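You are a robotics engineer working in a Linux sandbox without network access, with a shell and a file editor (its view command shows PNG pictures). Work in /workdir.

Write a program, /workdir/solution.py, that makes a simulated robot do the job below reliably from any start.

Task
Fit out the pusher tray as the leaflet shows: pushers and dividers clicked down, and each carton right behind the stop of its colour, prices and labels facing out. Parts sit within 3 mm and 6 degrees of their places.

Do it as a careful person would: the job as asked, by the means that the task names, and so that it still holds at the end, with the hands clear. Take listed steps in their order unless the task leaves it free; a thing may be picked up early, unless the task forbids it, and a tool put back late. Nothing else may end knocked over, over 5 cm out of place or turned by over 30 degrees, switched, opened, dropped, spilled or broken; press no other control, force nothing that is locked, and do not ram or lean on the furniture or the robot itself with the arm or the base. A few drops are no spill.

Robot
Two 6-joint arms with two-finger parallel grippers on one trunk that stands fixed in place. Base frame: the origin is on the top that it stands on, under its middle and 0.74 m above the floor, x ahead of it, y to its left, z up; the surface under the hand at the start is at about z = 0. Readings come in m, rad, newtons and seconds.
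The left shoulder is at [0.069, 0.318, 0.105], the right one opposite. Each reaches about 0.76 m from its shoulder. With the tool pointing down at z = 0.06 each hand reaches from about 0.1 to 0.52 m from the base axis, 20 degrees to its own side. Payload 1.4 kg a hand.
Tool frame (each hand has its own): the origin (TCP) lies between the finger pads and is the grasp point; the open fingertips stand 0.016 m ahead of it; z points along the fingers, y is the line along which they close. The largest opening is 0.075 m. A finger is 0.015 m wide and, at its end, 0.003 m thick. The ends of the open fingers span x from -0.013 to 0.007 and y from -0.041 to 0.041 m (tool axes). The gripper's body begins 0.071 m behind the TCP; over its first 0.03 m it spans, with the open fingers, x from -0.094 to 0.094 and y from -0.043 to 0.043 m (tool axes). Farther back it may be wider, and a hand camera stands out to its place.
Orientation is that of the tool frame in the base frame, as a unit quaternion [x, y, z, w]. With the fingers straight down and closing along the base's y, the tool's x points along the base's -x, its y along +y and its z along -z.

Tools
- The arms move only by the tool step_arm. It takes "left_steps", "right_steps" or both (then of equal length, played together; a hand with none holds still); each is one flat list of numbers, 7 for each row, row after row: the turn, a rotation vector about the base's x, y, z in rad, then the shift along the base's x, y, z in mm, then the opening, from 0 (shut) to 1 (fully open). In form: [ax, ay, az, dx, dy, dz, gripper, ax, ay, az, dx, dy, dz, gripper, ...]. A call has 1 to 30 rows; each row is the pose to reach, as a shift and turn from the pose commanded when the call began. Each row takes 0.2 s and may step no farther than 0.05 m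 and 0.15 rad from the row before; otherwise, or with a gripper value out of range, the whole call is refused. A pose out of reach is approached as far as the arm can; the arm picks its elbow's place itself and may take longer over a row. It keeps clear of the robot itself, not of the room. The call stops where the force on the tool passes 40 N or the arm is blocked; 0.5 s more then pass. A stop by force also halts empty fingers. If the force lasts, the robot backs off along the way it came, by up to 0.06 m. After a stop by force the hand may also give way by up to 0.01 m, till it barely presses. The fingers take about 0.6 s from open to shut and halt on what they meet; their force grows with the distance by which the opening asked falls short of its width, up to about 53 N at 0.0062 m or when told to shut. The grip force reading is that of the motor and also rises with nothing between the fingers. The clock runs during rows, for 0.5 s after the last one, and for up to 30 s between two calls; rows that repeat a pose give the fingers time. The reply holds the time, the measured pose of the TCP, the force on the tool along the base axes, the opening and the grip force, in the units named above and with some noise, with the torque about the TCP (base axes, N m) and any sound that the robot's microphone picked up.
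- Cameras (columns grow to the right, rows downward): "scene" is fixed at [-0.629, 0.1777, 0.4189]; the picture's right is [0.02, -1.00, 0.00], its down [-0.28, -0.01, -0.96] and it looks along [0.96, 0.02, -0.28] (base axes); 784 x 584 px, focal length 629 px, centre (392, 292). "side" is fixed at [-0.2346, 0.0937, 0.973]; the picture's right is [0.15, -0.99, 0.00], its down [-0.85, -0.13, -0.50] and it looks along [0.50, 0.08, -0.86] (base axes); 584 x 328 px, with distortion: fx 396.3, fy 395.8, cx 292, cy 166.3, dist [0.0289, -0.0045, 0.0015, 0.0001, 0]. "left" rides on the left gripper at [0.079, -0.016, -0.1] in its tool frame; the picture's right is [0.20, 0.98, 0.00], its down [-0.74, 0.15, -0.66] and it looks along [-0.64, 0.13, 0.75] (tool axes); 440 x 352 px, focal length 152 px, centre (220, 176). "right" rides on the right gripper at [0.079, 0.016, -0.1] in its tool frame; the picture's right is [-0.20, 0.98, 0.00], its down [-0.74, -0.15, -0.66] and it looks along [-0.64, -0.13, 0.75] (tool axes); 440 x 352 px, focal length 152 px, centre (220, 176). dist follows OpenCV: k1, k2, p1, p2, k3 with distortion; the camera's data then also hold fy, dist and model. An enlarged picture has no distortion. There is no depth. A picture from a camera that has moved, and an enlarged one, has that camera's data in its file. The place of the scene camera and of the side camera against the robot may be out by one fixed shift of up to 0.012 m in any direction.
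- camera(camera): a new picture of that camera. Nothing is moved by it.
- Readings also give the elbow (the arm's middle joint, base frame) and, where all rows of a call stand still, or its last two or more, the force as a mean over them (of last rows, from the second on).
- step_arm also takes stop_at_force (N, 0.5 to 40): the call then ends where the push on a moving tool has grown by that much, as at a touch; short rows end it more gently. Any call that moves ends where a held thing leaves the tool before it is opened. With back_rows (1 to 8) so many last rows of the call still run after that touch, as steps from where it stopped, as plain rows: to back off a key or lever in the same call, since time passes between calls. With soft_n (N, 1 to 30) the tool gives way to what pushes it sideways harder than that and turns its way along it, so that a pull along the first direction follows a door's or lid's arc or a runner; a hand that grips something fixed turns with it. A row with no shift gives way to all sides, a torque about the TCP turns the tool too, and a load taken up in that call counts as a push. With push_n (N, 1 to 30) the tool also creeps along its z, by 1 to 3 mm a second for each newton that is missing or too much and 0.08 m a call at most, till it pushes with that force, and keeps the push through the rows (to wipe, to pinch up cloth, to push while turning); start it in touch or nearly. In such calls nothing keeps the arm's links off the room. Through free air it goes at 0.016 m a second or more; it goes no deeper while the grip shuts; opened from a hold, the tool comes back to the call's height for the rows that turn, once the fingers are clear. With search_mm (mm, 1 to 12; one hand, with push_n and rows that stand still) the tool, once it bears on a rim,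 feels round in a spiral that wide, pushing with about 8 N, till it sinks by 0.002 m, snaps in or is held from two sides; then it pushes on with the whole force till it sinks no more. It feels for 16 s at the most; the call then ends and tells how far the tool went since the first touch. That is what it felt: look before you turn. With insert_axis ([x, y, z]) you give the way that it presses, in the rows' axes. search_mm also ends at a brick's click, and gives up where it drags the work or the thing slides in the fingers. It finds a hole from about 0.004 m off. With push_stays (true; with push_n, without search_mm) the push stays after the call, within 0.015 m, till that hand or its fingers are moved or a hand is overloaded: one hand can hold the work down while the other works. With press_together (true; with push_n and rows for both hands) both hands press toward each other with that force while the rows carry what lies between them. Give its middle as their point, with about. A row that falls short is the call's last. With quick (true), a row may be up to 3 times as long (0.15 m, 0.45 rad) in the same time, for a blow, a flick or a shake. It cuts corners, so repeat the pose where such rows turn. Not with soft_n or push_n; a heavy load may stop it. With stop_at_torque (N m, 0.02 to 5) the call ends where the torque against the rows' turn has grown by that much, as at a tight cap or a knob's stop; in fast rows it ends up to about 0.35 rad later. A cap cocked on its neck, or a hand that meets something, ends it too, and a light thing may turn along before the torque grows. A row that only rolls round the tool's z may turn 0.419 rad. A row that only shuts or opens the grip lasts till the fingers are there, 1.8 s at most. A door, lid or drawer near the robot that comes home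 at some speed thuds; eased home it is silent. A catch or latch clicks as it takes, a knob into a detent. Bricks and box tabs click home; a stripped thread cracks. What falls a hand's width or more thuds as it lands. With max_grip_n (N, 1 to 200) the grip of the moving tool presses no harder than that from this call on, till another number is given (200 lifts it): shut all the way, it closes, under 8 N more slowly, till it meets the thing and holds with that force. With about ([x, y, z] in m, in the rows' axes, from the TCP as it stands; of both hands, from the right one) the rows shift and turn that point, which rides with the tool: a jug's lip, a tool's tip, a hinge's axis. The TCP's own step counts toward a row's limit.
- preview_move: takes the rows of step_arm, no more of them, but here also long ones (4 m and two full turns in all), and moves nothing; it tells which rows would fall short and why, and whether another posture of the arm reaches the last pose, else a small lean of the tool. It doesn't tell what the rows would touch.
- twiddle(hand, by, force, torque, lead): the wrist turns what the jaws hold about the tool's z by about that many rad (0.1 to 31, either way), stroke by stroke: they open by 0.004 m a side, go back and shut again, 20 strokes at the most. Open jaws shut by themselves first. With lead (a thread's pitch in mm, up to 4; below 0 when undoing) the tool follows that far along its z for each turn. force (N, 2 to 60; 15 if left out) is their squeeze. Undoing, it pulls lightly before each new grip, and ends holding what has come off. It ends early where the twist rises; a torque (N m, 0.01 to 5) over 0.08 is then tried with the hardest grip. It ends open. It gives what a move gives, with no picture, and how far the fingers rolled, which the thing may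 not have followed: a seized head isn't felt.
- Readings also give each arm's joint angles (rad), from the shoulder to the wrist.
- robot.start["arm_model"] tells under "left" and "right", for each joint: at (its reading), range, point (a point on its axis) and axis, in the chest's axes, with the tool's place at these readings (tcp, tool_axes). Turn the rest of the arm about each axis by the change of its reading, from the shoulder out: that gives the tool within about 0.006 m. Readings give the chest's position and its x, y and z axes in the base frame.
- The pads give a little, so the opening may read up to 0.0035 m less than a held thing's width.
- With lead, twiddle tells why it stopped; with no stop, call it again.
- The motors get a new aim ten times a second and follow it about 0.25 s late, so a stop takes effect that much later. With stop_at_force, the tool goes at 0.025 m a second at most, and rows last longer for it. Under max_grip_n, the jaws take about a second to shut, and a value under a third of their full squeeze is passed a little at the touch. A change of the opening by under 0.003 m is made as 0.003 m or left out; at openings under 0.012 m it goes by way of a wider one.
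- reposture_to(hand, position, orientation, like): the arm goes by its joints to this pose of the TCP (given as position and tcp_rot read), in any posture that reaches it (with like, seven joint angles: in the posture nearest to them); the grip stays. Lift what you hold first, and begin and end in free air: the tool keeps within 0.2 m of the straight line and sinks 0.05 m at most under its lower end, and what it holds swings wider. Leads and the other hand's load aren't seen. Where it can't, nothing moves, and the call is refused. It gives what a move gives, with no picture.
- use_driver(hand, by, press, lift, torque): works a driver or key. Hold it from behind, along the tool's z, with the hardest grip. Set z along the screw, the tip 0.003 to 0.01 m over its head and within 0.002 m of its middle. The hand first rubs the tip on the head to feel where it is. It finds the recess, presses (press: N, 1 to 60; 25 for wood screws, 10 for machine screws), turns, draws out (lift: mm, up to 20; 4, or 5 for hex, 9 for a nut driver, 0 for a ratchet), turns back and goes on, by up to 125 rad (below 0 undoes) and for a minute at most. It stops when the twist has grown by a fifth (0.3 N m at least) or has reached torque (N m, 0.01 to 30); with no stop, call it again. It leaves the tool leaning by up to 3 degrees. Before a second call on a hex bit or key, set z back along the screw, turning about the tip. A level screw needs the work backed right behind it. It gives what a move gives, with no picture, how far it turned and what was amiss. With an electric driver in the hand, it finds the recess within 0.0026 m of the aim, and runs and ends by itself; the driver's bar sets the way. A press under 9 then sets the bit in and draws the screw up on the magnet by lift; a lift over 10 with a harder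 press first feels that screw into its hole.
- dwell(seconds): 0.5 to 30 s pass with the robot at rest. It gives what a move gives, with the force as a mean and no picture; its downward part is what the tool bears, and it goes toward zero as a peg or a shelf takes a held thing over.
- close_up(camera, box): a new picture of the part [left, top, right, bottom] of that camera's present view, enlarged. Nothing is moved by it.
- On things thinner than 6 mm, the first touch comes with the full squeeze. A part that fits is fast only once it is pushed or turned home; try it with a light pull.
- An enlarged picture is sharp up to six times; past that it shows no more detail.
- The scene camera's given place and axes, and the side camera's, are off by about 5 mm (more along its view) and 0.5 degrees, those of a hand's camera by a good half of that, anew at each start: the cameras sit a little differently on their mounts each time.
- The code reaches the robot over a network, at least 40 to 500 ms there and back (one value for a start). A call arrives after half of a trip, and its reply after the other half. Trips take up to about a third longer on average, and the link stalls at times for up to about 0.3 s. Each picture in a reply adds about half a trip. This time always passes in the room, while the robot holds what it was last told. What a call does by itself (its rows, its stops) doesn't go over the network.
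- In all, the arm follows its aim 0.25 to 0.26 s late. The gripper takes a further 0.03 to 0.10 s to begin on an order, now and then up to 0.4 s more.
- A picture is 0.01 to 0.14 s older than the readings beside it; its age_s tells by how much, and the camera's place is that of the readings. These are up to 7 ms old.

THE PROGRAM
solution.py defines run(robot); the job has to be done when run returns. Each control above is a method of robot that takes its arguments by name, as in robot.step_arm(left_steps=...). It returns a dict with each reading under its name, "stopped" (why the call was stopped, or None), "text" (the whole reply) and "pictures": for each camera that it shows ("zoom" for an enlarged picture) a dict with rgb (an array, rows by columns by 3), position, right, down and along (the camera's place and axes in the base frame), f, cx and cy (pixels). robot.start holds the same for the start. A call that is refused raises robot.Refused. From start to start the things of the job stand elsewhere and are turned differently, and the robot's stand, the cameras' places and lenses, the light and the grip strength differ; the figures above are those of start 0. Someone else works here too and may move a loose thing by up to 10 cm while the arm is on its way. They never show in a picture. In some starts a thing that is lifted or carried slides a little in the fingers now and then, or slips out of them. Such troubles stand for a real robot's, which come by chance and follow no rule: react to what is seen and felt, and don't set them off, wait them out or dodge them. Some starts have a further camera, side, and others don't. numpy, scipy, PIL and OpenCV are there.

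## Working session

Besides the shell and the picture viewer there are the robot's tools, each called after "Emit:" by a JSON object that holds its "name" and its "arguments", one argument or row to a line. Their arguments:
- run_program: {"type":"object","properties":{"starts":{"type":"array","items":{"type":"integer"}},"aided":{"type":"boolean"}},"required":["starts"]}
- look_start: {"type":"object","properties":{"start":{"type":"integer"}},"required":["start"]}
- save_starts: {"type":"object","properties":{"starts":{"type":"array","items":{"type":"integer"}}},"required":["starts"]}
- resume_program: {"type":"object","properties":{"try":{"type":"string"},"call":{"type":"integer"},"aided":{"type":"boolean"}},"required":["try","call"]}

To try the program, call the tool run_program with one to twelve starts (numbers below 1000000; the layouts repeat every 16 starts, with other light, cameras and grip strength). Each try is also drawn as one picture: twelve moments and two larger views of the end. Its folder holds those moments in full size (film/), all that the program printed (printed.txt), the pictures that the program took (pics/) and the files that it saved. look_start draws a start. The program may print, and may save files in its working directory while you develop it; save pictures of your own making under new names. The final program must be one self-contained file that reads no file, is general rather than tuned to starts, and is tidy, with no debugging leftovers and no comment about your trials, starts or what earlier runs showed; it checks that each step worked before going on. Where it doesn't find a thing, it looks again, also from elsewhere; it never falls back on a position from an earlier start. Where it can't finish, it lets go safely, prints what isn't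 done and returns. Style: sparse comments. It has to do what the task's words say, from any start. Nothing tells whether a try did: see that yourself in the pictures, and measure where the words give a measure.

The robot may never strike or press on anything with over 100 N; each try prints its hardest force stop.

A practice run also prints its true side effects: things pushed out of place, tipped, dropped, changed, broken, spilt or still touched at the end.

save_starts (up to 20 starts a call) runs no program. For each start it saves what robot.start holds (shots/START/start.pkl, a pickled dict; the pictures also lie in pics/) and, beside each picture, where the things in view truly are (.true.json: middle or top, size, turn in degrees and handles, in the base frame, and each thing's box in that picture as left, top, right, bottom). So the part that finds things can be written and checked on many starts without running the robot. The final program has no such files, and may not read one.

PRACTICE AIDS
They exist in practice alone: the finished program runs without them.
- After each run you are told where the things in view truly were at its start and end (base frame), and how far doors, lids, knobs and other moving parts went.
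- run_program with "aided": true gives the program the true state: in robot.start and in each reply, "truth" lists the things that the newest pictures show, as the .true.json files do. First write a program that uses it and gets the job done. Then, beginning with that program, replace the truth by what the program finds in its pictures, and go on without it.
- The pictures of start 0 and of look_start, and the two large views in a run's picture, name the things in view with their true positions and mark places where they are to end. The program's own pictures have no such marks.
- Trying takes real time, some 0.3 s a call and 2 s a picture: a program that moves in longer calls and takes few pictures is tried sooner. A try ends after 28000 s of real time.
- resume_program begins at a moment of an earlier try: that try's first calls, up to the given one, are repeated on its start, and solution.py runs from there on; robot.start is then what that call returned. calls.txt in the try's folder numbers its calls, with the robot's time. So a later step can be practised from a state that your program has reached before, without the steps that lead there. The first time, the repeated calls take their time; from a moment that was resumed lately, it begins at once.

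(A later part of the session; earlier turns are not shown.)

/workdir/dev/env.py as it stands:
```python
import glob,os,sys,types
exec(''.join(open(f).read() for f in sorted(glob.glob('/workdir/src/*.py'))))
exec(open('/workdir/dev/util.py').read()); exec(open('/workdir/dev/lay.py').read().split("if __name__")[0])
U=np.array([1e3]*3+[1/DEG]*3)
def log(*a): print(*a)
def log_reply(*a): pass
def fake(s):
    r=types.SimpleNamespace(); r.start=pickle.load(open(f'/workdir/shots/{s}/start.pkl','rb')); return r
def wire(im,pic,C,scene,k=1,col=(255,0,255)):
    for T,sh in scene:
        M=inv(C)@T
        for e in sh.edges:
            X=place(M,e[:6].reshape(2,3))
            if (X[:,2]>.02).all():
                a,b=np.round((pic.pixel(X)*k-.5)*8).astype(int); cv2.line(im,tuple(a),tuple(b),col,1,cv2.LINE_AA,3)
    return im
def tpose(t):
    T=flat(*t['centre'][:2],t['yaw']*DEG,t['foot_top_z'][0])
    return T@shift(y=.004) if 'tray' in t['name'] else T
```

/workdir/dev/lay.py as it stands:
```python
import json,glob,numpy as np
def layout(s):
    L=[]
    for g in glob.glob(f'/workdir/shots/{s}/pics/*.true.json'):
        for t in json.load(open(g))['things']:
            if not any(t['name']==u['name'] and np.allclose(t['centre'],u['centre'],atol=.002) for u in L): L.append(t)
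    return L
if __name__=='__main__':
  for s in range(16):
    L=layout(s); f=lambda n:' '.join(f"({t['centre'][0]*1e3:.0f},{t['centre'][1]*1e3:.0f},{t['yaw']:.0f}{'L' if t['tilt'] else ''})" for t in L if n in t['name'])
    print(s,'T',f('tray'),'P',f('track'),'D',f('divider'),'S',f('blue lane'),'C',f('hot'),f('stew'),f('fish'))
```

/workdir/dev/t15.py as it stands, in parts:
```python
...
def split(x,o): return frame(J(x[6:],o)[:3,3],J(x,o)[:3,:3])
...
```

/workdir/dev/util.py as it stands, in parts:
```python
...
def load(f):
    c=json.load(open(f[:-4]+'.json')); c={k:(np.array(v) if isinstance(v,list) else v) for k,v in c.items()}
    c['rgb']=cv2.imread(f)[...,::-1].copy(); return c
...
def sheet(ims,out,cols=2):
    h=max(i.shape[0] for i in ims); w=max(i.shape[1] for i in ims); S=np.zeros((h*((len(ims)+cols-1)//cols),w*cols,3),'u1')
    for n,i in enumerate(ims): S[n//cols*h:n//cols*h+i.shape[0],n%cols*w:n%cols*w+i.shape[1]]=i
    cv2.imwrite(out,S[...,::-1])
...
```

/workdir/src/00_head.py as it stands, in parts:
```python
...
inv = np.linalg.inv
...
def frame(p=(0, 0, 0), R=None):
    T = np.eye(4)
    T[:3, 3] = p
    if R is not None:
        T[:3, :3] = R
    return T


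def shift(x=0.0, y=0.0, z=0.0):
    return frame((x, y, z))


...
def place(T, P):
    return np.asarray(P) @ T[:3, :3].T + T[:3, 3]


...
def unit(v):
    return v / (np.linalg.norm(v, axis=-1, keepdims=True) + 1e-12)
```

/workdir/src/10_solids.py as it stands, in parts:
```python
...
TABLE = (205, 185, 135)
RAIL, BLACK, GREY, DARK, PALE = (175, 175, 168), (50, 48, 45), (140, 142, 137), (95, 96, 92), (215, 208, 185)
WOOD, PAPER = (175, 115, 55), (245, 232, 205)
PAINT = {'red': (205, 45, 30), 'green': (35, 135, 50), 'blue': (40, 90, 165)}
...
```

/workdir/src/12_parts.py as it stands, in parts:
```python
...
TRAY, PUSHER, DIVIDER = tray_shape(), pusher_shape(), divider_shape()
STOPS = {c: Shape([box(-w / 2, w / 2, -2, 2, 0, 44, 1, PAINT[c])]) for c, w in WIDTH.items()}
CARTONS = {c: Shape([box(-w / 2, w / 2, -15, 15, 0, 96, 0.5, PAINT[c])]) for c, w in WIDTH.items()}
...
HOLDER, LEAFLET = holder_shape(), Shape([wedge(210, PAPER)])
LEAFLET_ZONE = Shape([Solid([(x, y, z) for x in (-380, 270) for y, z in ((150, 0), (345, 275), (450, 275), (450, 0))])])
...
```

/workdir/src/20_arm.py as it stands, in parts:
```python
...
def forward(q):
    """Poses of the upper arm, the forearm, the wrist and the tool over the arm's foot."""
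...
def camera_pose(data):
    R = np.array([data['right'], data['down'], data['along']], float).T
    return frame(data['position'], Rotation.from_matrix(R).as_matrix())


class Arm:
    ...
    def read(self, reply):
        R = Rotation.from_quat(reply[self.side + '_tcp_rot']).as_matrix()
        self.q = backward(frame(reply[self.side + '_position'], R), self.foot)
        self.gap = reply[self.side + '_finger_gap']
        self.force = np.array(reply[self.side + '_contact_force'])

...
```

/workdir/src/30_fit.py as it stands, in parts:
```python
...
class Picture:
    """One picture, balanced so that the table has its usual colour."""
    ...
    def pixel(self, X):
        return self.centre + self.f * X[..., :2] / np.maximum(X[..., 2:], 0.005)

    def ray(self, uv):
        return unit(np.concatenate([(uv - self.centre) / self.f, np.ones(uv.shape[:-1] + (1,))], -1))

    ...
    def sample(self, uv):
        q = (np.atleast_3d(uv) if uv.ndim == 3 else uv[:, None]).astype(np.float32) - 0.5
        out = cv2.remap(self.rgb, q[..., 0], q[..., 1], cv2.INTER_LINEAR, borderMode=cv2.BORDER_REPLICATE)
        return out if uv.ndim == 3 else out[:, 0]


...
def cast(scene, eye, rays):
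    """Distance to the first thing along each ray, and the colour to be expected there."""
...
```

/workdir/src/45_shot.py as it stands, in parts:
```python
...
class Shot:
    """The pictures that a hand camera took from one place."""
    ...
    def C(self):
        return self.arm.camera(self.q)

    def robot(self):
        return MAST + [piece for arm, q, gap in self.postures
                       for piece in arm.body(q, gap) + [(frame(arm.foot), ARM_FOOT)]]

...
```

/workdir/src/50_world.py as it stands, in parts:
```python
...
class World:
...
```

Emit:
{"name": "run_program", "arguments": {
  "starts": [25,26,28,31,17,23,30,16],
  "aided": true
}}

```text
start 25: the program ran to its end; ended at 230 s after 144 calls; force stops 0; side effects: none; picture: runs/016_start25/film.png
truly, at the start (base frame, m): shelf tray middle [0.395, 0.185, 0.013], turned -141.0 degrees; red lane stop middle [0.372, 0.398, 0.034], turned -139.0 degrees; hot spice carton middle [0.144, -0.127, 0.048], turned -126.0 degrees; green lane stop middle [0.489, 0.5, 0.034], turned -139.0 degrees; stew spice carton middle [0.237, 0.119, 0.048], turned -45.0 degrees; blue lane stop middle [0.43, 0.449, 0.034], turned -139.0 degrees; fish spice carton middle [0.205, 0.02, 0.048], turned 175.0 degrees; pusher track middle [0.343, 0.002, 0.017], turned -122.0 degrees; pusher track middle [0.335, -0.098, 0.017], turned -138.0 degrees; pusher track middle [0.256, -0.196, 0.017], turned 8.0 degrees; shelf divider middle [0.588, 0.208, 0.026], turned -136.0 degrees; shelf divider middle [0.615, 0.233, 0.026], turned -135.0 degrees; shelf divider middle [0.647, 0.277, 0.005], turned -131.0 degrees; shelf divider middle [0.722, 0.311, 0.026], turned -124.0 degrees; pusher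 paddle middle [0.363, -0.129, 0.033], slid to 0.0002 (shut 0.0, open 0.114); stop holder middle [0.43, 0.449, 0.012], turned -139.0 degrees
truly, at the end (base frame, m): shelf tray middle [0.395, 0.185, 0.013], turned -141.0 degrees; red lane stop middle [0.372, 0.398, 0.034], turned -139.0 degrees; hot spice carton middle [0.144, -0.127, 0.048], turned -126.0 degrees; green lane stop middle [0.489, 0.5, 0.034], turned -139.0 degrees; stew spice carton middle [0.237, 0.119, 0.048], turned -45.0 degrees; blue lane stop middle [0.43, 0.449, 0.034], turned -139.0 degrees; fish spice carton middle [0.205, 0.02, 0.048], turned 175.0 degrees; pusher track middle [0.343, 0.002, 0.017], turned -122.0 degrees; pusher track middle [0.335, -0.098, 0.017], turned -138.0 degrees; pusher track middle [0.256, -0.196, 0.017], turned 8.0 degrees; shelf divider middle [0.588, 0.208, 0.026], turned -136.0 degrees; shelf divider middle [0.615, 0.233, 0.026], turned -135.0 degrees; shelf divider middle [0.647, 0.277, 0.005], turned -131.0 degrees; shelf divider middle [0.722, 0.311, 0.026], turned -124.0 degrees; pusher paddle middle [0.378, -0.021, 0.033], slid to 0.0002 (shut 0.0, open 0.114); pusher paddle middle [0.363, -0.129, 0.033], slid to 0.0002 (shut 0.0, open 0.114)
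truly, parts that move: pusher paddle slides from 0 (shut) to 114 (open) mm: 0.2 at the start, 0.2 to 0.2 on the way, 0.2 at the end

start 26: the program crashed; ended at 126 s after 72 calls; force stops 0; side effects: none; picture: runs/016_start26/film.png
truly, at the start (base frame, m): shelf tray middle [0.24, 0.121, 0.013], turned -137.0 degrees; red lane stop middle [0.352, 0.313, 0.034], turned -125.0 degrees; hot spice carton middle [-0.111, -0.014, 0.048], turned -123.0 degrees; green lane stop middle [0.441, 0.441, 0.034], turned -125.0 degrees; stew spice carton middle [0.029, 0.14, 0.048], turned 117.0 degrees; blue lane stop middle [0.396, 0.377, 0.034], turned -125.0 degrees; fish spice carton middle [0.01, -0.121, 0.048], turned -138.0 degrees; pusher track middle [0.136, -0.018, 0.017], turned 50.0 degrees; pusher track middle [-0.167, -0.114, 0.017], turned -110.0 degrees; pusher track middle [0.312, -0.018, 0.017], turned 140.0 degrees; shelf divider middle [0.359, 0.196, 0.026], turned -135.0 degrees; shelf divider middle [0.449, 0.211, 0.026], turned -134.0 degrees; shelf divider middle [0.474, 0.233, 0.026], turned -135.0 degrees; shelf divider middle [0.545, 0.305, 0.026], turned -150.0 degrees; stop holder middle [0.396, 0.377, 0.012], turned -125.0 degrees; pusher paddle middle [0.285, -0.049, 0.033], slid to 0.0002 (shut 0.0, open 0.114)
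truly, at the end (base frame, m): shelf tray middle [0.24, 0.121, 0.013], turned -137.0 degrees; red lane stop middle [0.352, 0.313, 0.034], turned -125.0 degrees; hot spice carton middle [-0.111, -0.014, 0.048], turned -123.0 degrees; green lane stop middle [0.441, 0.441, 0.034], turned -125.0 degrees; stew spice carton middle [0.029, 0.14, 0.048], turned 117.0 degrees; blue lane stop middle [0.396, 0.377, 0.034], turned -125.0 degrees; fish spice carton middle [0.01, -0.121, 0.048], turned -138.0 degrees; pusher track middle [0.136, -0.018, 0.017], turned 50.0 degrees; pusher track middle [-0.167, -0.114, 0.017], turned -110.0 degrees; pusher track middle [0.312, -0.018, 0.017], turned 140.0 degrees; shelf divider middle [0.359, 0.196, 0.026], turned -135.0 degrees; shelf divider middle [0.449, 0.211, 0.026], turned -134.0 degrees; shelf divider middle [0.474, 0.233, 0.026], turned -135.0 degrees; shelf divider middle [0.545, 0.305, 0.026], turned -150.0 degrees; pusher paddle middle [0.285, -0.049, 0.033], slid to 0.0002 (shut 0.0, open 0.114); leaflet middle [0.51, -0.039, 0.133], turned -132.0 degrees
truly, parts that move: pusher paddle slides from 0 (shut) to 114 (open) mm: 0.2 at the start, 0.2 to 0.2 on the way, 0.2 at the end
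Traceback (most recent call last):
  File "solution.py", line 961, in run
    n = len(w.shots); w.survey()
                      ~~~~~~~~^^
  File "solution.py", line 934, in survey
    for shot in self.scan(arm, P[(far.argmin(1) == k) & (far.min(1) > 0.1)], 12)]
                ~~~~~~~~~^^^^^^^^^^^^^^^^^^^^^^^^^^^^^^^^^^^^^^^^^^^^^^^^^^^^^^^
  File "solution.py", line 921, in scan
    self.travel(arm, q)
    ~~~~~~~~~~~^^^^^^^^
  File "solution.py", line 840, in travel
    raise Trouble(f'no free way for the {arm.side} arm')
<run_path>.Trouble: no free way for the right arm

start 28: the program ran to its end; ended at 205 s after 145 calls; force stops 0; side effects: none; picture: runs/016_start28/film.png
truly, at the start (base frame, m): shelf tray middle [0.41, 0.135, 0.013], turned -131.0 degrees; red lane stop middle [0.378, 0.43, 0.034], turned -158.0 degrees; hot spice carton middle [0.209, -0.043, 0.048], turned -150.0 degrees; green lane stop middle [0.522, 0.489, 0.034], turned -158.0 degrees; stew spice carton middle [0.243, 0.045, 0.048], turned 0.0 degrees; blue lane stop middle [0.45, 0.46, 0.034], turned -158.0 degrees; fish spice carton middle [0.111, 0.084, 0.048], turned -140.0 degrees; pusher track middle [0.238, 0.211, 0.017], turned -40.0 degrees; pusher track middle [0.35, -0.084, 0.017], turned -159.0 degrees; pusher track middle [0.306, -0.215, 0.017], turned 56.0 degrees; shelf divider middle [0.562, 0.214, 0.005], turned -136.0 degrees; shelf divider middle [0.615, 0.233, 0.026], turned -135.0 degrees; shelf divider middle [0.621, 0.299, 0.026], turned -146.0 degrees; shelf divider middle [0.662, 0.415, 0.026], turned -141.0 degrees; pusher paddle middle [0.272, -0.192, 0.033], slid to 0.0002 (shut 0.0, open 0.114); pusher paddle middle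 [0.365, -0.123, 0.033], slid to 0.0002 (shut 0.0, open 0.114)
truly, at the end (base frame, m): shelf tray middle [0.41, 0.135, 0.013], turned -131.0 degrees; red lane stop middle [0.378, 0.43, 0.034], turned -158.0 degrees; hot spice carton middle [0.209, -0.043, 0.048], turned -150.0 degrees; green lane stop middle [0.522, 0.489, 0.034], turned -158.0 degrees; stew spice carton middle [0.243, 0.045, 0.048], turned 0.0 degrees; blue lane stop middle [0.45, 0.46, 0.034], turned -158.0 degrees; fish spice carton middle [0.111, 0.084, 0.048], turned -140.0 degrees; pusher track middle [0.238, 0.211, 0.017], turned -40.0 degrees; pusher track middle [0.35, -0.084, 0.017], turned -159.0 degrees; pusher track middle [0.306, -0.215, 0.017], turned 56.0 degrees; shelf divider middle [0.562, 0.214, 0.005], turned -136.0 degrees; shelf divider middle [0.615, 0.233, 0.026], turned -135.0 degrees; shelf divider middle [0.621, 0.299, 0.026], turned -146.0 degrees; shelf divider middle [0.662, 0.415, 0.026], turned -141.0 degrees; leaflet middle [0.697, 0.026, 0.133], turned -134.0 degrees; pusher paddle middle [0.272, -0.192, 0.033], slid to 0.0002 (shut 0.0, open 0.114)
truly, parts that move: pusher paddle slides from 0 (shut) to 114 (open) mm: 0.2 at the start, 0.2 to 0.2 on the way, 0.2 at the end

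start 31: the program ran to its end; ended at 193 s after 133 calls; force stops 0; side effects: none; picture: runs/016_start31/film.png
truly, at the start (base frame, m): shelf tray middle [0.226, 0.307, 0.013], turned -93.0 degrees; red lane stop middle [0.163, 0.512, 0.034], turned -91.0 degrees; hot spice carton middle [0.136, 0.023, 0.048], turned -62.0 degrees; green lane stop middle [0.165, 0.668, 0.034], turned -91.0 degrees; stew spice carton middle [0.183, 0.14, 0.048], turned -87.0 degrees; blue lane stop middle [0.164, 0.59, 0.034], turned -91.0 degrees; fish spice carton middle [0.074, 0.133, 0.048], turned -113.0 degrees; pusher track middle [0.362, 0.123, 0.017], turned -93.0 degrees; pusher track middle [0.333, 0.064, 0.017], turned -88.0 degrees; pusher track middle [0.342, -0.094, 0.017], turned -151.0 degrees; shelf divider middle [0.302, 0.451, 0.026], turned -96.0 degrees; shelf divider middle [0.307, 0.51, 0.026], turned -97.0 degrees; shelf divider middle [0.309, 0.564, 0.026], turned -92.0 degrees; shelf divider middle [0.295, 0.654, 0.026], turned -69.0 degrees; leaflet middle [0.532, 0.397, 0.133], turned -94.0 degrees; pusher paddle middle [0.403, 0.121, 0.033], slid to 0.0002 (shut 0.0, open 0.114)
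truly, at the end (base frame, m): shelf tray middle [0.226, 0.307, 0.013], turned -93.0 degrees; red lane stop middle [0.163, 0.512, 0.034], turned -91.0 degrees; hot spice carton middle [0.136, 0.023, 0.048], turned -62.0 degrees; green lane stop middle [0.165, 0.668, 0.034], turned -91.0 degrees; stew spice carton middle [0.183, 0.14, 0.048], turned -87.0 degrees; blue lane stop middle [0.164, 0.59, 0.034], turned -91.0 degrees; fish spice carton middle [0.074, 0.133, 0.048], turned -113.0 degrees; pusher track middle [0.362, 0.123, 0.017], turned -93.0 degrees; pusher track middle [0.333, 0.064, 0.017], turned -88.0 degrees; pusher track middle [0.342, -0.094, 0.017], turned -151.0 degrees; shelf divider middle [0.302, 0.451, 0.026], turned -96.0 degrees; shelf divider middle [0.307, 0.51, 0.026], turned -97.0 degrees; shelf divider middle [0.309, 0.564, 0.026], turned -92.0 degrees; shelf divider middle [0.295, 0.654, 0.026], turned -69.0 degrees; stop holder middle [0.164, 0.59, 0.012], turned -91.0 degrees; pusher paddle middle [0.362, -0.13, 0.033], slid to 0.0002 (shut 0.0, open 0.114)
truly, parts that move: pusher paddle slides from 0 (shut) to 114 (open) mm: 0.2 at the start, 0.2 to 0.2 on the way, 0.2 at the end

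start 17: the program ran to its end; ended at 201 s after 133 calls; force stops 0; side effects: none; picture: runs/016_start17/film.png
truly, at the start (base frame, m): shelf tray middle [0.293, 0.296, 0.013], turned -96.0 degrees; red lane stop middle [0.244, 0.515, 0.034], turned -95.0 degrees; hot spice carton middle [0.156, -0.062, 0.048], turned -83.0 degrees; green lane stop middle [0.258, 0.67, 0.034], turned -95.0 degrees; stew spice carton middle [0.189, 0.134, 0.048], turned -72.0 degrees; blue lane stop middle [0.251, 0.593, 0.034], turned -95.0 degrees; fish spice carton middle [0.107, 0.142, 0.048], turned -149.0 degrees; pusher track middle [0.48, 0.287, 0.017], turned 156.0 degrees; pusher track middle [0.358, 0.105, 0.017], turned -102.0 degrees; pusher track middle [0.513, -0.063, 0.017], turned -175.0 degrees; shelf divider middle [0.409, 0.444, 0.026], turned -91.0 degrees; shelf divider middle [0.424, 0.507, 0.026], turned -81.0 degrees; shelf divider middle [0.487, 0.562, 0.026], turned -85.0 degrees; shelf divider middle [0.508, 0.613, 0.026], turned -84.0 degrees; stop holder middle [0.251, 0.593, 0.012], turned -95.0 degrees; pusher paddle middle [0.517, -0.104, 0.033], slid to 0.0002 (shut 0.0, open 0.114)
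truly, at the end (base frame, m): shelf tray middle [0.293, 0.296, 0.013], turned -96.0 degrees; red lane stop middle [0.244, 0.515, 0.034], turned -95.0 degrees; hot spice carton middle [0.156, -0.062, 0.048], turned -83.0 degrees; green lane stop middle [0.258, 0.67, 0.034], turned -95.0 degrees; stew spice carton middle [0.189, 0.134, 0.048], turned -72.0 degrees; blue lane stop middle [0.251, 0.593, 0.034], turned -95.0 degrees; fish spice carton middle [0.107, 0.142, 0.048], turned -149.0 degrees; pusher track middle [0.48, 0.287, 0.017], turned 156.0 degrees; pusher track middle [0.358, 0.105, 0.017], turned -102.0 degrees; pusher track middle [0.513, -0.063, 0.017], turned -175.0 degrees; shelf divider middle [0.409, 0.444, 0.026], turned -91.0 degrees; shelf divider middle [0.424, 0.507, 0.026], turned -81.0 degrees; shelf divider middle [0.487, 0.562, 0.026], turned -85.0 degrees; shelf divider middle [0.508, 0.613, 0.026], turned -84.0 degrees; stop holder middle [0.251, 0.593, 0.012], turned -95.0 degrees; pusher paddle middle [0.463, 0.249, 0.033], slid to 0.0002 (shut 0.0, open 0.114)
truly, parts that move: pusher paddle slides from 0 (shut) to 114 (open) mm: 0.2 at the start, 0.2 to 0.2 on the way, 0.2 at the end

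start 23: the program ran to its end; ended at 246 s after 149 calls; force stops 0; side effects: none; picture: runs/016_start23/film.png
truly, at the start (base frame, m): shelf tray middle [0.342, 0.104, 0.013], turned -93.0 degrees; red lane stop middle [0.18, 0.291, 0.034], turned -104.0 degrees; hot spice carton middle [0.239, -0.256, 0.048], turned -114.0 degrees; green lane stop middle [0.217, 0.442, 0.034], turned -104.0 degrees; stew spice carton middle [0.158, 0.014, 0.048], turned -125.0 degrees; blue lane stop middle [0.198, 0.366, 0.034], turned -104.0 degrees; fish spice carton middle [0.227, -0.147, 0.048], turned 7.0 degrees; pusher track middle [0.441, -0.056, 0.017], turned -83.0 degrees; pusher track middle [0.427, -0.143, 0.017], turned -80.0 degrees; pusher track middle [0.36, -0.262, 0.017], turned -50.0 degrees; shelf divider middle [0.363, 0.258, 0.026], turned -89.0 degrees; shelf divider middle [0.39, 0.312, 0.026], turned -91.0 degrees; shelf divider middle [0.479, 0.358, 0.026], turned -84.0 degrees; shelf divider middle [0.409, 0.436, 0.026], turned -77.0 degrees; pusher paddle middle [0.391, -0.236, 0.033], slid to 0.0002 (shut 0.0, open 0.114); pusher paddle middle [0.467, -0.135, 0.033], slid to 0.0002 (shut 0.0, open 0.114)
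truly, at the end (base frame, m): shelf tray middle [0.342, 0.104, 0.013], turned -93.0 degrees; red lane stop middle [0.18, 0.291, 0.034], turned -104.0 degrees; hot spice carton middle [0.239, -0.256, 0.048], turned -114.0 degrees; green lane stop middle [0.217, 0.442, 0.034], turned -104.0 degrees; stew spice carton middle [0.158, 0.014, 0.048], turned -125.0 degrees; blue lane stop middle [0.198, 0.366, 0.034], turned -104.0 degrees; fish spice carton middle [0.227, -0.147, 0.048], turned 7.0 degrees; pusher track middle [0.441, -0.056, 0.017], turned -83.0 degrees; pusher track middle [0.427, -0.143, 0.017], turned -80.0 degrees; pusher track middle [0.36, -0.262, 0.017], turned -50.0 degrees; shelf divider middle [0.363, 0.258, 0.026], turned -89.0 degrees; shelf divider middle [0.39, 0.312, 0.026], turned -91.0 degrees; shelf divider middle [0.479, 0.358, 0.026], turned -84.0 degrees; shelf divider middle [0.409, 0.436, 0.026], turned -77.0 degrees; stop holder middle [0.198, 0.366, 0.012], turned -104.0 degrees; pusher paddle middle [0.391, -0.236, 0.033], slid to 0.0002 (shut 0.0, open 0.114)
truly, parts that move: pusher paddle slides from 0 (shut) to 114 (open) mm: 0.2 at the start, 0.2 to 0.2 on the way, 0.2 at the end

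start 30: the program ran to its end; ended at 202 s after 148 calls; force stops 0; side effects: none; picture: runs/016_start30/film.png
truly, at the start (base frame, m): shelf tray middle [0.444, 0.207, 0.013], turned -139.0 degrees; red lane stop middle [0.396, 0.375, 0.034], turned -130.0 degrees; hot spice carton middle [0.06, 0.076, 0.048], turned -131.0 degrees; green lane stop middle [0.497, 0.494, 0.034], turned -130.0 degrees; stew spice carton middle [0.282, 0.143, 0.048], turned -117.0 degrees; blue lane stop middle [0.446, 0.435, 0.034], turned -130.0 degrees; fish spice carton middle [0.233, 0.03, 0.048], turned -123.0 degrees; pusher track middle [0.376, 0.048, 0.017], turned 54.0 degrees; pusher track middle [0.344, -0.04, 0.017], turned -127.0 degrees; pusher track middle [0.231, -0.187, 0.017], turned -95.0 degrees; shelf divider middle [0.618, 0.239, 0.026], turned -132.0 degrees; shelf divider middle [0.642, 0.279, 0.026], turned -136.0 degrees; shelf divider middle [0.619, 0.367, 0.026], turned -133.0 degrees; shelf divider middle [0.767, 0.327, 0.026], turned -104.0 degrees; stop holder middle [0.446, 0.435, 0.012], turned -130.0 degrees; pusher paddle middle [0.272, -0.19, 0.033], slid to 0.0002 (shut 0.0, open 0.114)
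truly, at the end (base frame, m): shelf tray middle [0.444, 0.207, 0.013], turned -139.0 degrees; red lane stop middle [0.396, 0.375, 0.034], turned -130.0 degrees; hot spice carton middle [0.06, 0.076, 0.048], turned -131.0 degrees; green lane stop middle [0.497, 0.494, 0.034], turned -130.0 degrees; stew spice carton middle [0.282, 0.143, 0.048], turned -117.0 degrees; blue lane stop middle [0.446, 0.435, 0.034], turned -130.0 degrees; fish spice carton middle [0.233, 0.03, 0.048], turned -123.0 degrees; pusher track middle [0.376, 0.048, 0.017], turned 54.0 degrees; pusher track middle [0.344, -0.04, 0.017], turned -127.0 degrees; pusher track middle [0.231, -0.187, 0.017], turned -95.0 degrees; shelf divider middle [0.618, 0.239, 0.026], turned -132.0 degrees; shelf divider middle [0.642, 0.279, 0.026], turned -136.0 degrees; shelf divider middle [0.619, 0.367, 0.026], turned -133.0 degrees; shelf divider middle [0.767, 0.327, 0.026], turned -104.0 degrees; pusher paddle middle [0.272, -0.19, 0.033], slid to 0.0002 (shut 0.0, open 0.114); pusher paddle middle [0.343, 0.073, 0.033], slid to 0.0002 (shut 0.0, open 0.114)
truly, parts that move: pusher paddle slides from 0 (shut) to 114 (open) mm: 0.2 at the start, 0.2 to 0.2 on the way, 0.2 at the end

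start 16: the program ran to its end; ended at 268 s after 151 calls; force stops 0; side effects: none; picture: runs/016_start16/film.png
truly, at the start (base frame, m): shelf tray middle [0.368, 0.171, 0.013], turned -138.0 degrees; red lane stop middle [0.373, 0.401, 0.034], turned -116.0 degrees; hot spice carton middle [0.167, 0.055, 0.048], turned -142.0 degrees; green lane stop middle [0.44, 0.542, 0.034], turned -116.0 degrees; stew spice carton middle [0.187, 0.228, 0.048], turned -158.0 degrees; blue lane stop middle [0.406, 0.471, 0.034], turned -116.0 degrees; fish spice carton middle [0.065, 0.117, 0.048], turned -157.0 degrees; pusher track middle [0.256, -0.171, 0.017], turned -144.0 degrees; pusher track middle [0.275, -0.059, 0.017], turned -128.0 degrees; pusher track middle [0.299, 0.027, 0.017], turned 43.0 degrees; shelf divider middle [0.548, 0.233, 0.026], turned -145.0 degrees; shelf divider middle [0.579, 0.287, 0.026], turned -131.0 degrees; shelf divider middle [0.586, 0.341, 0.026], turned -137.0 degrees; shelf divider middle [0.661, 0.371, 0.026], turned -149.0 degrees; pusher paddle middle [0.28, -0.204, 0.033], slid to 0.0002 (shut 0.0, open 0.114); pusher paddle middle [0.308, -0.084, 0.033], slid to 0.0002 (shut 0.0, open 0.114)
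truly, at the end (base frame, m): shelf tray middle [0.368, 0.171, 0.013], turned -138.0 degrees; red lane stop middle [0.373, 0.401, 0.034], turned -116.0 degrees; hot spice carton middle [0.167, 0.055, 0.048], turned -142.0 degrees; green lane stop middle [0.44, 0.542, 0.034], turned -116.0 degrees; stew spice carton middle [0.187, 0.228, 0.048], turned -158.0 degrees; blue lane stop middle [0.406, 0.471, 0.034], turned -116.0 degrees; fish spice carton middle [0.065, 0.117, 0.048], turned -157.0 degrees; pusher track middle [0.256, -0.171, 0.017], turned -144.0 degrees; pusher track middle [0.275, -0.059, 0.017], turned -128.0 degrees; pusher track middle [0.299, 0.027, 0.017], turned 43.0 degrees; shelf divider middle [0.548, 0.233, 0.026], turned -145.0 degrees; shelf divider middle [0.579, 0.287, 0.026], turned -131.0 degrees; shelf divider middle [0.586, 0.341, 0.026], turned -137.0 degrees; shelf divider middle [0.661, 0.371, 0.026], turned -149.0 degrees; pusher paddle middle [0.28, -0.204, 0.033], slid to 0.0002 (shut 0.0, open 0.114); stop holder middle [0.406, 0.471, 0.012], turned -116.0 degrees
truly, parts that move: pusher paddle slides from 0 (shut) to 114 (open) mm: 0.2 at the start, 0.2 to 0.2 on the way, 0.2 at the end
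```

```bash
cd /workdir; grep -h "tray" runs/016_*/log.txt | awk '{print $4}' | sort -n | head -8 | tr '\n' ' '; grep -h "reply" runs/016_*/log.txt | head -3
cat >> dev/env.py <<'E'
RUNS={int(d.split('start')[1]):d for d in sorted(glob.glob('/workdir/runs/01[56]_start*'))}
def shape_of(n):
    for k,s in(('tray',TRAY),('track',PUSHER),('divider',DIVIDER),('red lane',STOPS['red']),('green lane',STOPS['green']),('blue lane',STOPS['blue']),('hot',CARTONS['red']),('stew',CARTONS['green']),('fish',CARTONS['blue'])):
        if k in n: return s
def world(s,trim=True):
    D=pickle.load(open(RUNS[s]+'/data.pkl','rb')); r=fake(s%16); w=World(r); side={a.side:a for a in w.arms}
    for a,t in zip(w.arms,D['trim']):
        a.trim=t*trim; a.mount=None
    for d in D['shots']:
        (k,q,g),(k2,q2,g2)=d['postures']; a,b=side[k],side[k2]
        a.mount=inv(frame(a.foot)@forward(q)[3])@camera_pose(d['raw'][0])
    for d in D['shots']:
        (k,q,g),(k2,q2,g2)=d['postures']; a,b=side[k],side[k2]; a.q,a.gap,b.q,b.gap=q,g,q2,g2
        sh=Shot(a,b,d['raw'][0]); sh.pictures+=[Picture(z,sh.wide.table) for z in d['raw'][1:]]; w.shots.append(sh)
    L=layout(s%16); w.trayT=D['tray']; w.fix=D['tray']@inv(tpose(next(t for t in L if 'tray' in t['name'])))
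    w.truth=[(t['name'],w.fix@tpose(t),shape_of(t['name']),t['tilt']) for t in L if shape_of(t['name'])]
    w.truth.append(('holder',next(T for n,T,_,_ in w.truth if 'blue lane' in n)@shift(z=-.012),HOLDER,0))
    return w
E
cat > dev/t22.py <<'E'
exec(open('/workdir/dev/env.py').read())
import collections
names={TABLE:'table',RAIL:'rail',BLACK:'black',GREY:'grey',DARK:'dark',PALE:'pale',WOOD:'wood',**{v:k for k,v in PAINT.items()}}
for s in RUNS:
    w=world(s); acc=collections.defaultdict(list)
    sc=[(T,sh) for n,T,sh,tl in w.truth if not tl]
    for sh in w.shots[2:]:
        for p in sh.pictures[1:]:
            uv=np.stack(np.meshgrid(np.arange(2,440,4.),np.arange(2,352,4.)),-1); C=sh.C; rays=p.ray(uv.reshape(-1,2))@C[:3,:3].T
            d,rgb=cast(sc+sh.robot()+[(w.trayT,LEAFLET_ZONE)],C[:3,3],rays); X=place(inv(w.trayT),C[:3,3]+d[:,None]*rays)
            ok=(d<.5)&(np.abs(X[:,0])<.5)&(X[:,1]>-.22)&(X[:,1]<.15); lab=np.full(len(d),-1); u=unit(rgb)
            for i,c in enumerate(names): lab[(u@unit(np.array(c,float))>1-1e-9)&ok]=i
            lab=lab.reshape(uv.shape[:2]).astype('f4'); same=cv2.erode(lab,np.ones((3,3)))==cv2.dilate(lab,np.ones((3,3)))
            c=p.sample(uv)+4; F=np.stack([np.log(c[...,1]/189),np.log(c[...,1]/c[...,2]),np.log(c[...,0]/c[...,1])],-1)
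            for i,n in enumerate(names.values()): acc[n].append(F[same&(lab==i)])
    print(s,np.median([sh.wide.table for sh in w.shots],0),np.std([sh.wide.table for sh in w.shots],0))
    if s in(3,25,31):
      for n,a in acc.items():
        a=np.vstack(a)
        if len(a): print('   ',n,len(a),*np.percentile(a,[5,50,95],axis=0).T)
    if s==25: sheet([wire(p.rgb.clip(0,255).astype('u1'),p,sh.C,sc) for sh in (w.shots[15],w.shots[27],w.shots[28]) for p in sh.pictures],'/workdir/v/a.png',3)
E
python3 dev/t22.py
```

```text
0.55 0.56 0.6 0.61 0.62 0.64 0.66 0.66 3 [209.06 194.59 148.1 ] [14.47 13.38  9.86]
    table 157509 [-0.42  0.04  0.21] [0.24 0.31 0.38] [0.05 0.1  0.12]
    rail 2994 [-1.08 -0.06  0.13] [0.09 0.14 0.23] [0.01 0.03 0.06]
    black 62303 [-1.54 -1.08 -0.4 ] [0.11 0.16 0.31] [0.04 0.07 0.11]
    grey 3637 [-1.08 -0.29  0.07] [0.1  0.14 0.29] [0.02 0.04 0.09]
    dark 1170 [-1.74 -1.11 -0.51] [0.12 0.18 0.31] [0.02 0.04 0.09]
    pale 4645 [-0.55 -0.2  -0.02] [0.21 0.26 0.3 ] [0.05 0.07 0.09]
    wood 5584 [-1.3  -0.34 -0.01] [0.35 0.53 0.77] [0.2  0.27 0.39]
    red 3555 [-1.82 -1.13 -0.17] [0.22 0.41 0.62] [0.11 0.94 1.25]
    green 4637 [-0.97 -0.54 -0.11] [0.3  0.74 1.02] [-0.76 -0.4   0.1 ]
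    blue 1133 [-1.3  -0.94 -0.3 ] [-0.51 -0.19  1.17] [-0.44 -0.07  0.14]
16 [166.42 158.18 123.94] [13.31 13.05 11.44]
17 [205.24 189.33 152.28] [10.24  9.02  7.72]
23 [193.62 177.09 139.75] [18.48 16.65 14.56]
25 [178.45 162.55 130.33] [15.9  15.74 13.68]
    table 143327 [-0.53 -0.03  0.16] [0.26 0.31 0.37] [0.09 0.1  0.13]
    rail 3996 [-1.34 -0.25  0.09] [0.09 0.11 0.19] [0.01 0.03 0.06]
    black 69105 [-1.69 -1.15 -0.44] [0.06 0.13 0.29] [0.03 0.06 0.11]
    grey 5446 [-0.94 -0.32  0.1 ] [0.08 0.11 0.24] [0.01 0.03 0.09]
    dark 1025 [-1.21 -0.87 -0.54] [0.1  0.13 0.22] [0.01 0.03 0.07]
    pale 5078 [-1.01 -0.41 -0.07] [0.18 0.23 0.25] [0.05 0.07 0.09]
    wood 5382 [-1.53 -0.35 -0.08] [0.37 0.5  0.75] [0.22 0.28 0.38]
    red 2156 [-1.68 -1.17 -0.4 ] [0.18 0.38 0.54] [0.15 0.93 1.24]
    green 5507 [-0.93 -0.5  -0.12] [0.29 0.72 1.04] [-0.8  -0.49  0.11]
    blue 2975 [-1.31 -0.8  -0.15] [-0.52 -0.23  0.31] [-0.42 -0.12  0.12]
26 [183.34 165.81 127.85] [18.74 16.52 12.96]
28 [168.87 157.61 119.14] [16.17 14.02 10.7 ]
30 [157.52 147.91 111.99] [11.09 10.54  8.89]
31 [194.51 180.79 145.75] [16.36 16.3  14.31]
    table 107942 [-0.68  0.01  0.2 ] [0.26 0.3  0.37] [0.08 0.1  0.13]
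    rail 1961 [-1.55 -0.4   0.04] [0.09 0.12 0.2 ] [0.01 0.03 0.06]
    black 59216 [-1.84 -1.22 -0.45] [0.09 0.15 0.3 ] [0.03 0.07 0.12]
    grey 3896 [-0.76 -0.25 -0.  ] [0.09 0.13 0.25] [0.01 0.03 0.09]
    dark 84 [-1.54 -0.98 -0.78] [0.13 0.17 0.25] [0.03 0.04 0.07]
    pale 4738 [-0.92 -0.47 -0.08] [0.21 0.25 0.29] [0.06 0.08 0.1 ]
    wood 4162 [-1.32 -0.48 -0.2 ] [0.46 0.58 0.68] [0.25 0.3  0.35]
    red 1760 [-1.58 -1.   -0.21] [0.17 0.38 1.28] [0.14 0.82 1.17]
    green 5937 [-1.08 -0.61 -0.1 ] [0.3  0.73 0.96] [-0.77 -0.46  0.1 ]
    blue 2569 [-1.31 -0.91 -0.19] [-0.5  -0.21  0.38] [-0.4  -0.13  0.12]
```

View /workdir/v/a.png

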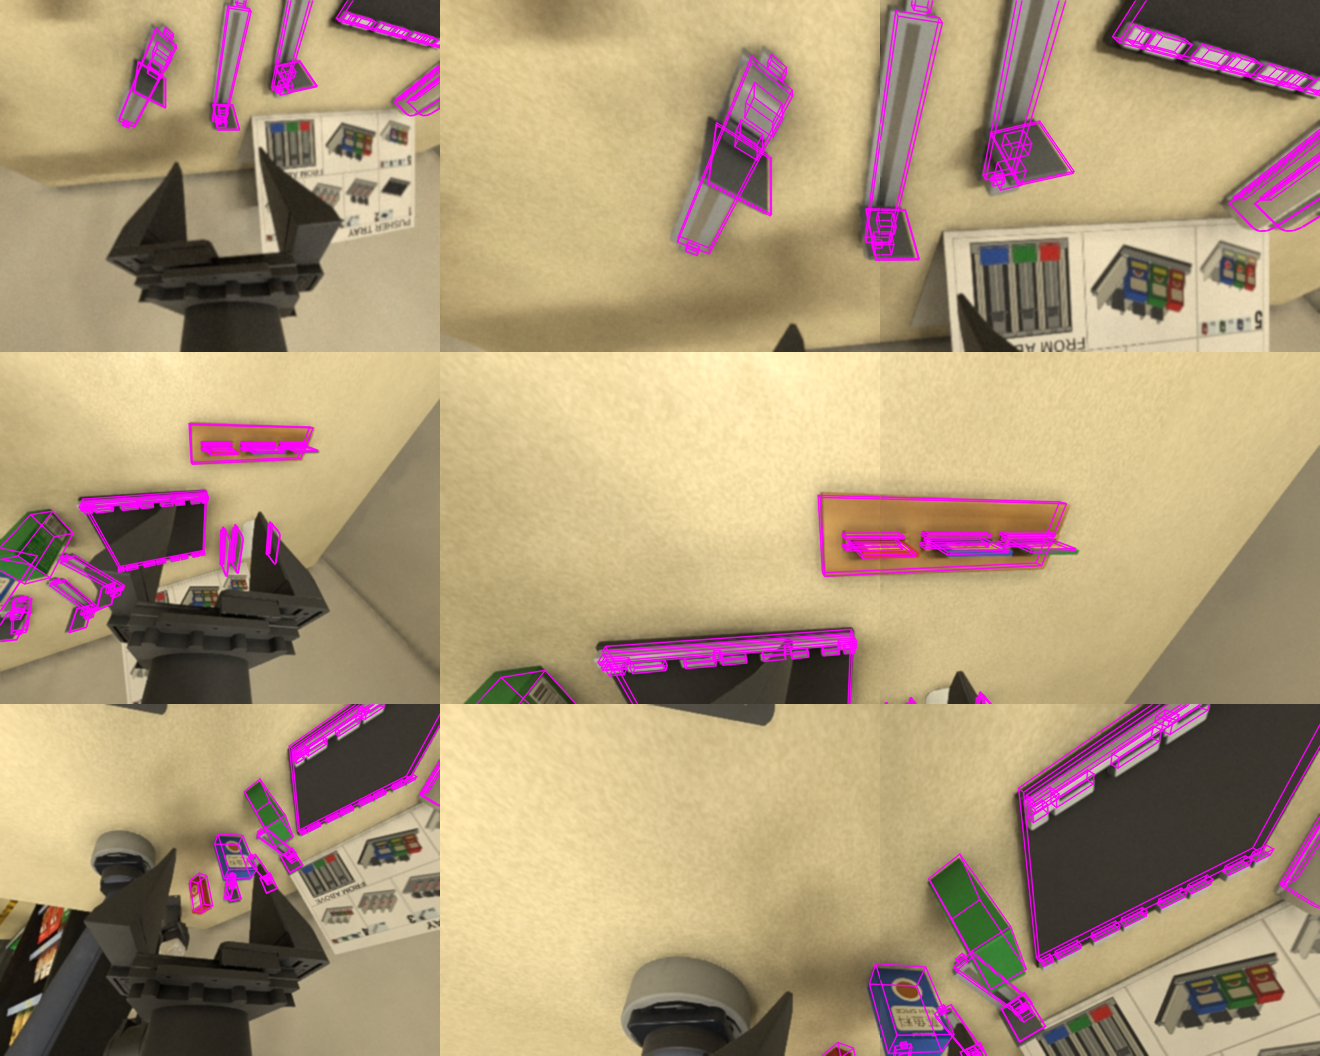

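```bash
cd /workdir; cat > dev/t23.py <<'E'
exec(open('/workdir/dev/env.py').read())
np.set_printoptions(precision=3)
ims=[]
for s in RUNS:
    w=world(s)
    for a in w.arms:
        t=np.log([sh.wide.table for sh in w.shots if sh.arm is a]); f=np.c_[t[:,1],t[:,1]-t[:,2],t[:,0]-t[:,1]]; print(s,a.side[0],np.median(f,0),f.std(0),np.ptp(f,axis=0),end=' | ')
    print()
    if s in (3,25,28):
        D=np.mean([T[:3,3] for n,T,sh,_ in w.truth if sh is DIVIDER],0)
        c=sorted(((np.linalg.norm((p.pixel(place(inv(sh.C),D))-(220,176))/220)+3*np.linalg.norm(sh.C[:3,3]-D),i,j) for i,sh in enumerate(w.shots) for j,p in enumerate(sh.pictures) if j))[:2]
        for _,i,j in c:
            p=w.shots[i].pictures[j]; c=np.log(cv2.GaussianBlur(p.rgb,(0,0),1)+4); tan=(c[...,1]-c[...,2])+1.5*(c[...,0]-c[...,1])+.08*(c[...,1]-np.log(189))
            ims+=[p.rgb.clip(0,255).astype('u1'),cv2.applyColorMap(((tan-.2)/.4*255).clip(0,255).astype('u1'),cv2.COLORMAP_JET)[...,::-1]]
sheet(ims,'/workdir/v/a.png',4)
E
python3 dev/t23.py
```

```text
3 l [5.293 0.286 0.088] [0.066 0.028 0.01 ] [0.268 0.111 0.046] | 3 r [5.253 0.266 0.056] [0.073 0.01  0.004] [0.293 0.041 0.015] | 
16 l [5.069 0.237 0.052] [0.087 0.016 0.003] [0.419 0.061 0.012] | 16 r [5.028 0.249 0.072] [0.06  0.007 0.003] [0.213 0.026 0.012] | 
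17 l [5.249 0.22  0.092] [0.035 0.012 0.005] [0.145 0.052 0.024] | 17 r [5.229 0.233 0.071] [0.06  0.024 0.004] [0.26  0.088 0.016] | 
23 l [5.25  0.231 0.094] [0.073 0.009 0.002] [0.274 0.035 0.009] | 23 r [5.118 0.244 0.086] [0.071 0.013 0.003] [0.241 0.043 0.013] | 
25 l [5.148 0.224 0.08 ] [0.079 0.017 0.004] [0.324 0.078 0.021] | 25 r [5.034 0.236 0.103] [0.081 0.009 0.003] [0.31  0.03  0.011] | 
26 l [5.112 0.262 0.116] [0.12  0.01  0.005] [0.36  0.032 0.014] | 26 r [5.111 0.261 0.094] [0.063 0.026 0.006] [0.205 0.084 0.025] | 
28 l [5.1   0.288 0.086] [0.088 0.025 0.007] [0.33  0.088 0.033] | 28 r [5.025 0.277 0.065] [0.062 0.011 0.001] [0.224 0.035 0.006] | 
30 l [4.994 0.282 0.062] [0.072 0.021 0.006] [0.255 0.084 0.035] | 30 r [4.997 0.282 0.063] [0.069 0.012 0.003] [0.292 0.043 0.012] | 
31 l [5.192 0.224 0.062] [0.106 0.013 0.006] [0.353 0.061 0.027] | 31 r [5.197 0.217 0.084] [0.044 0.015 0.003] [0.14  0.062 0.015] | 
```

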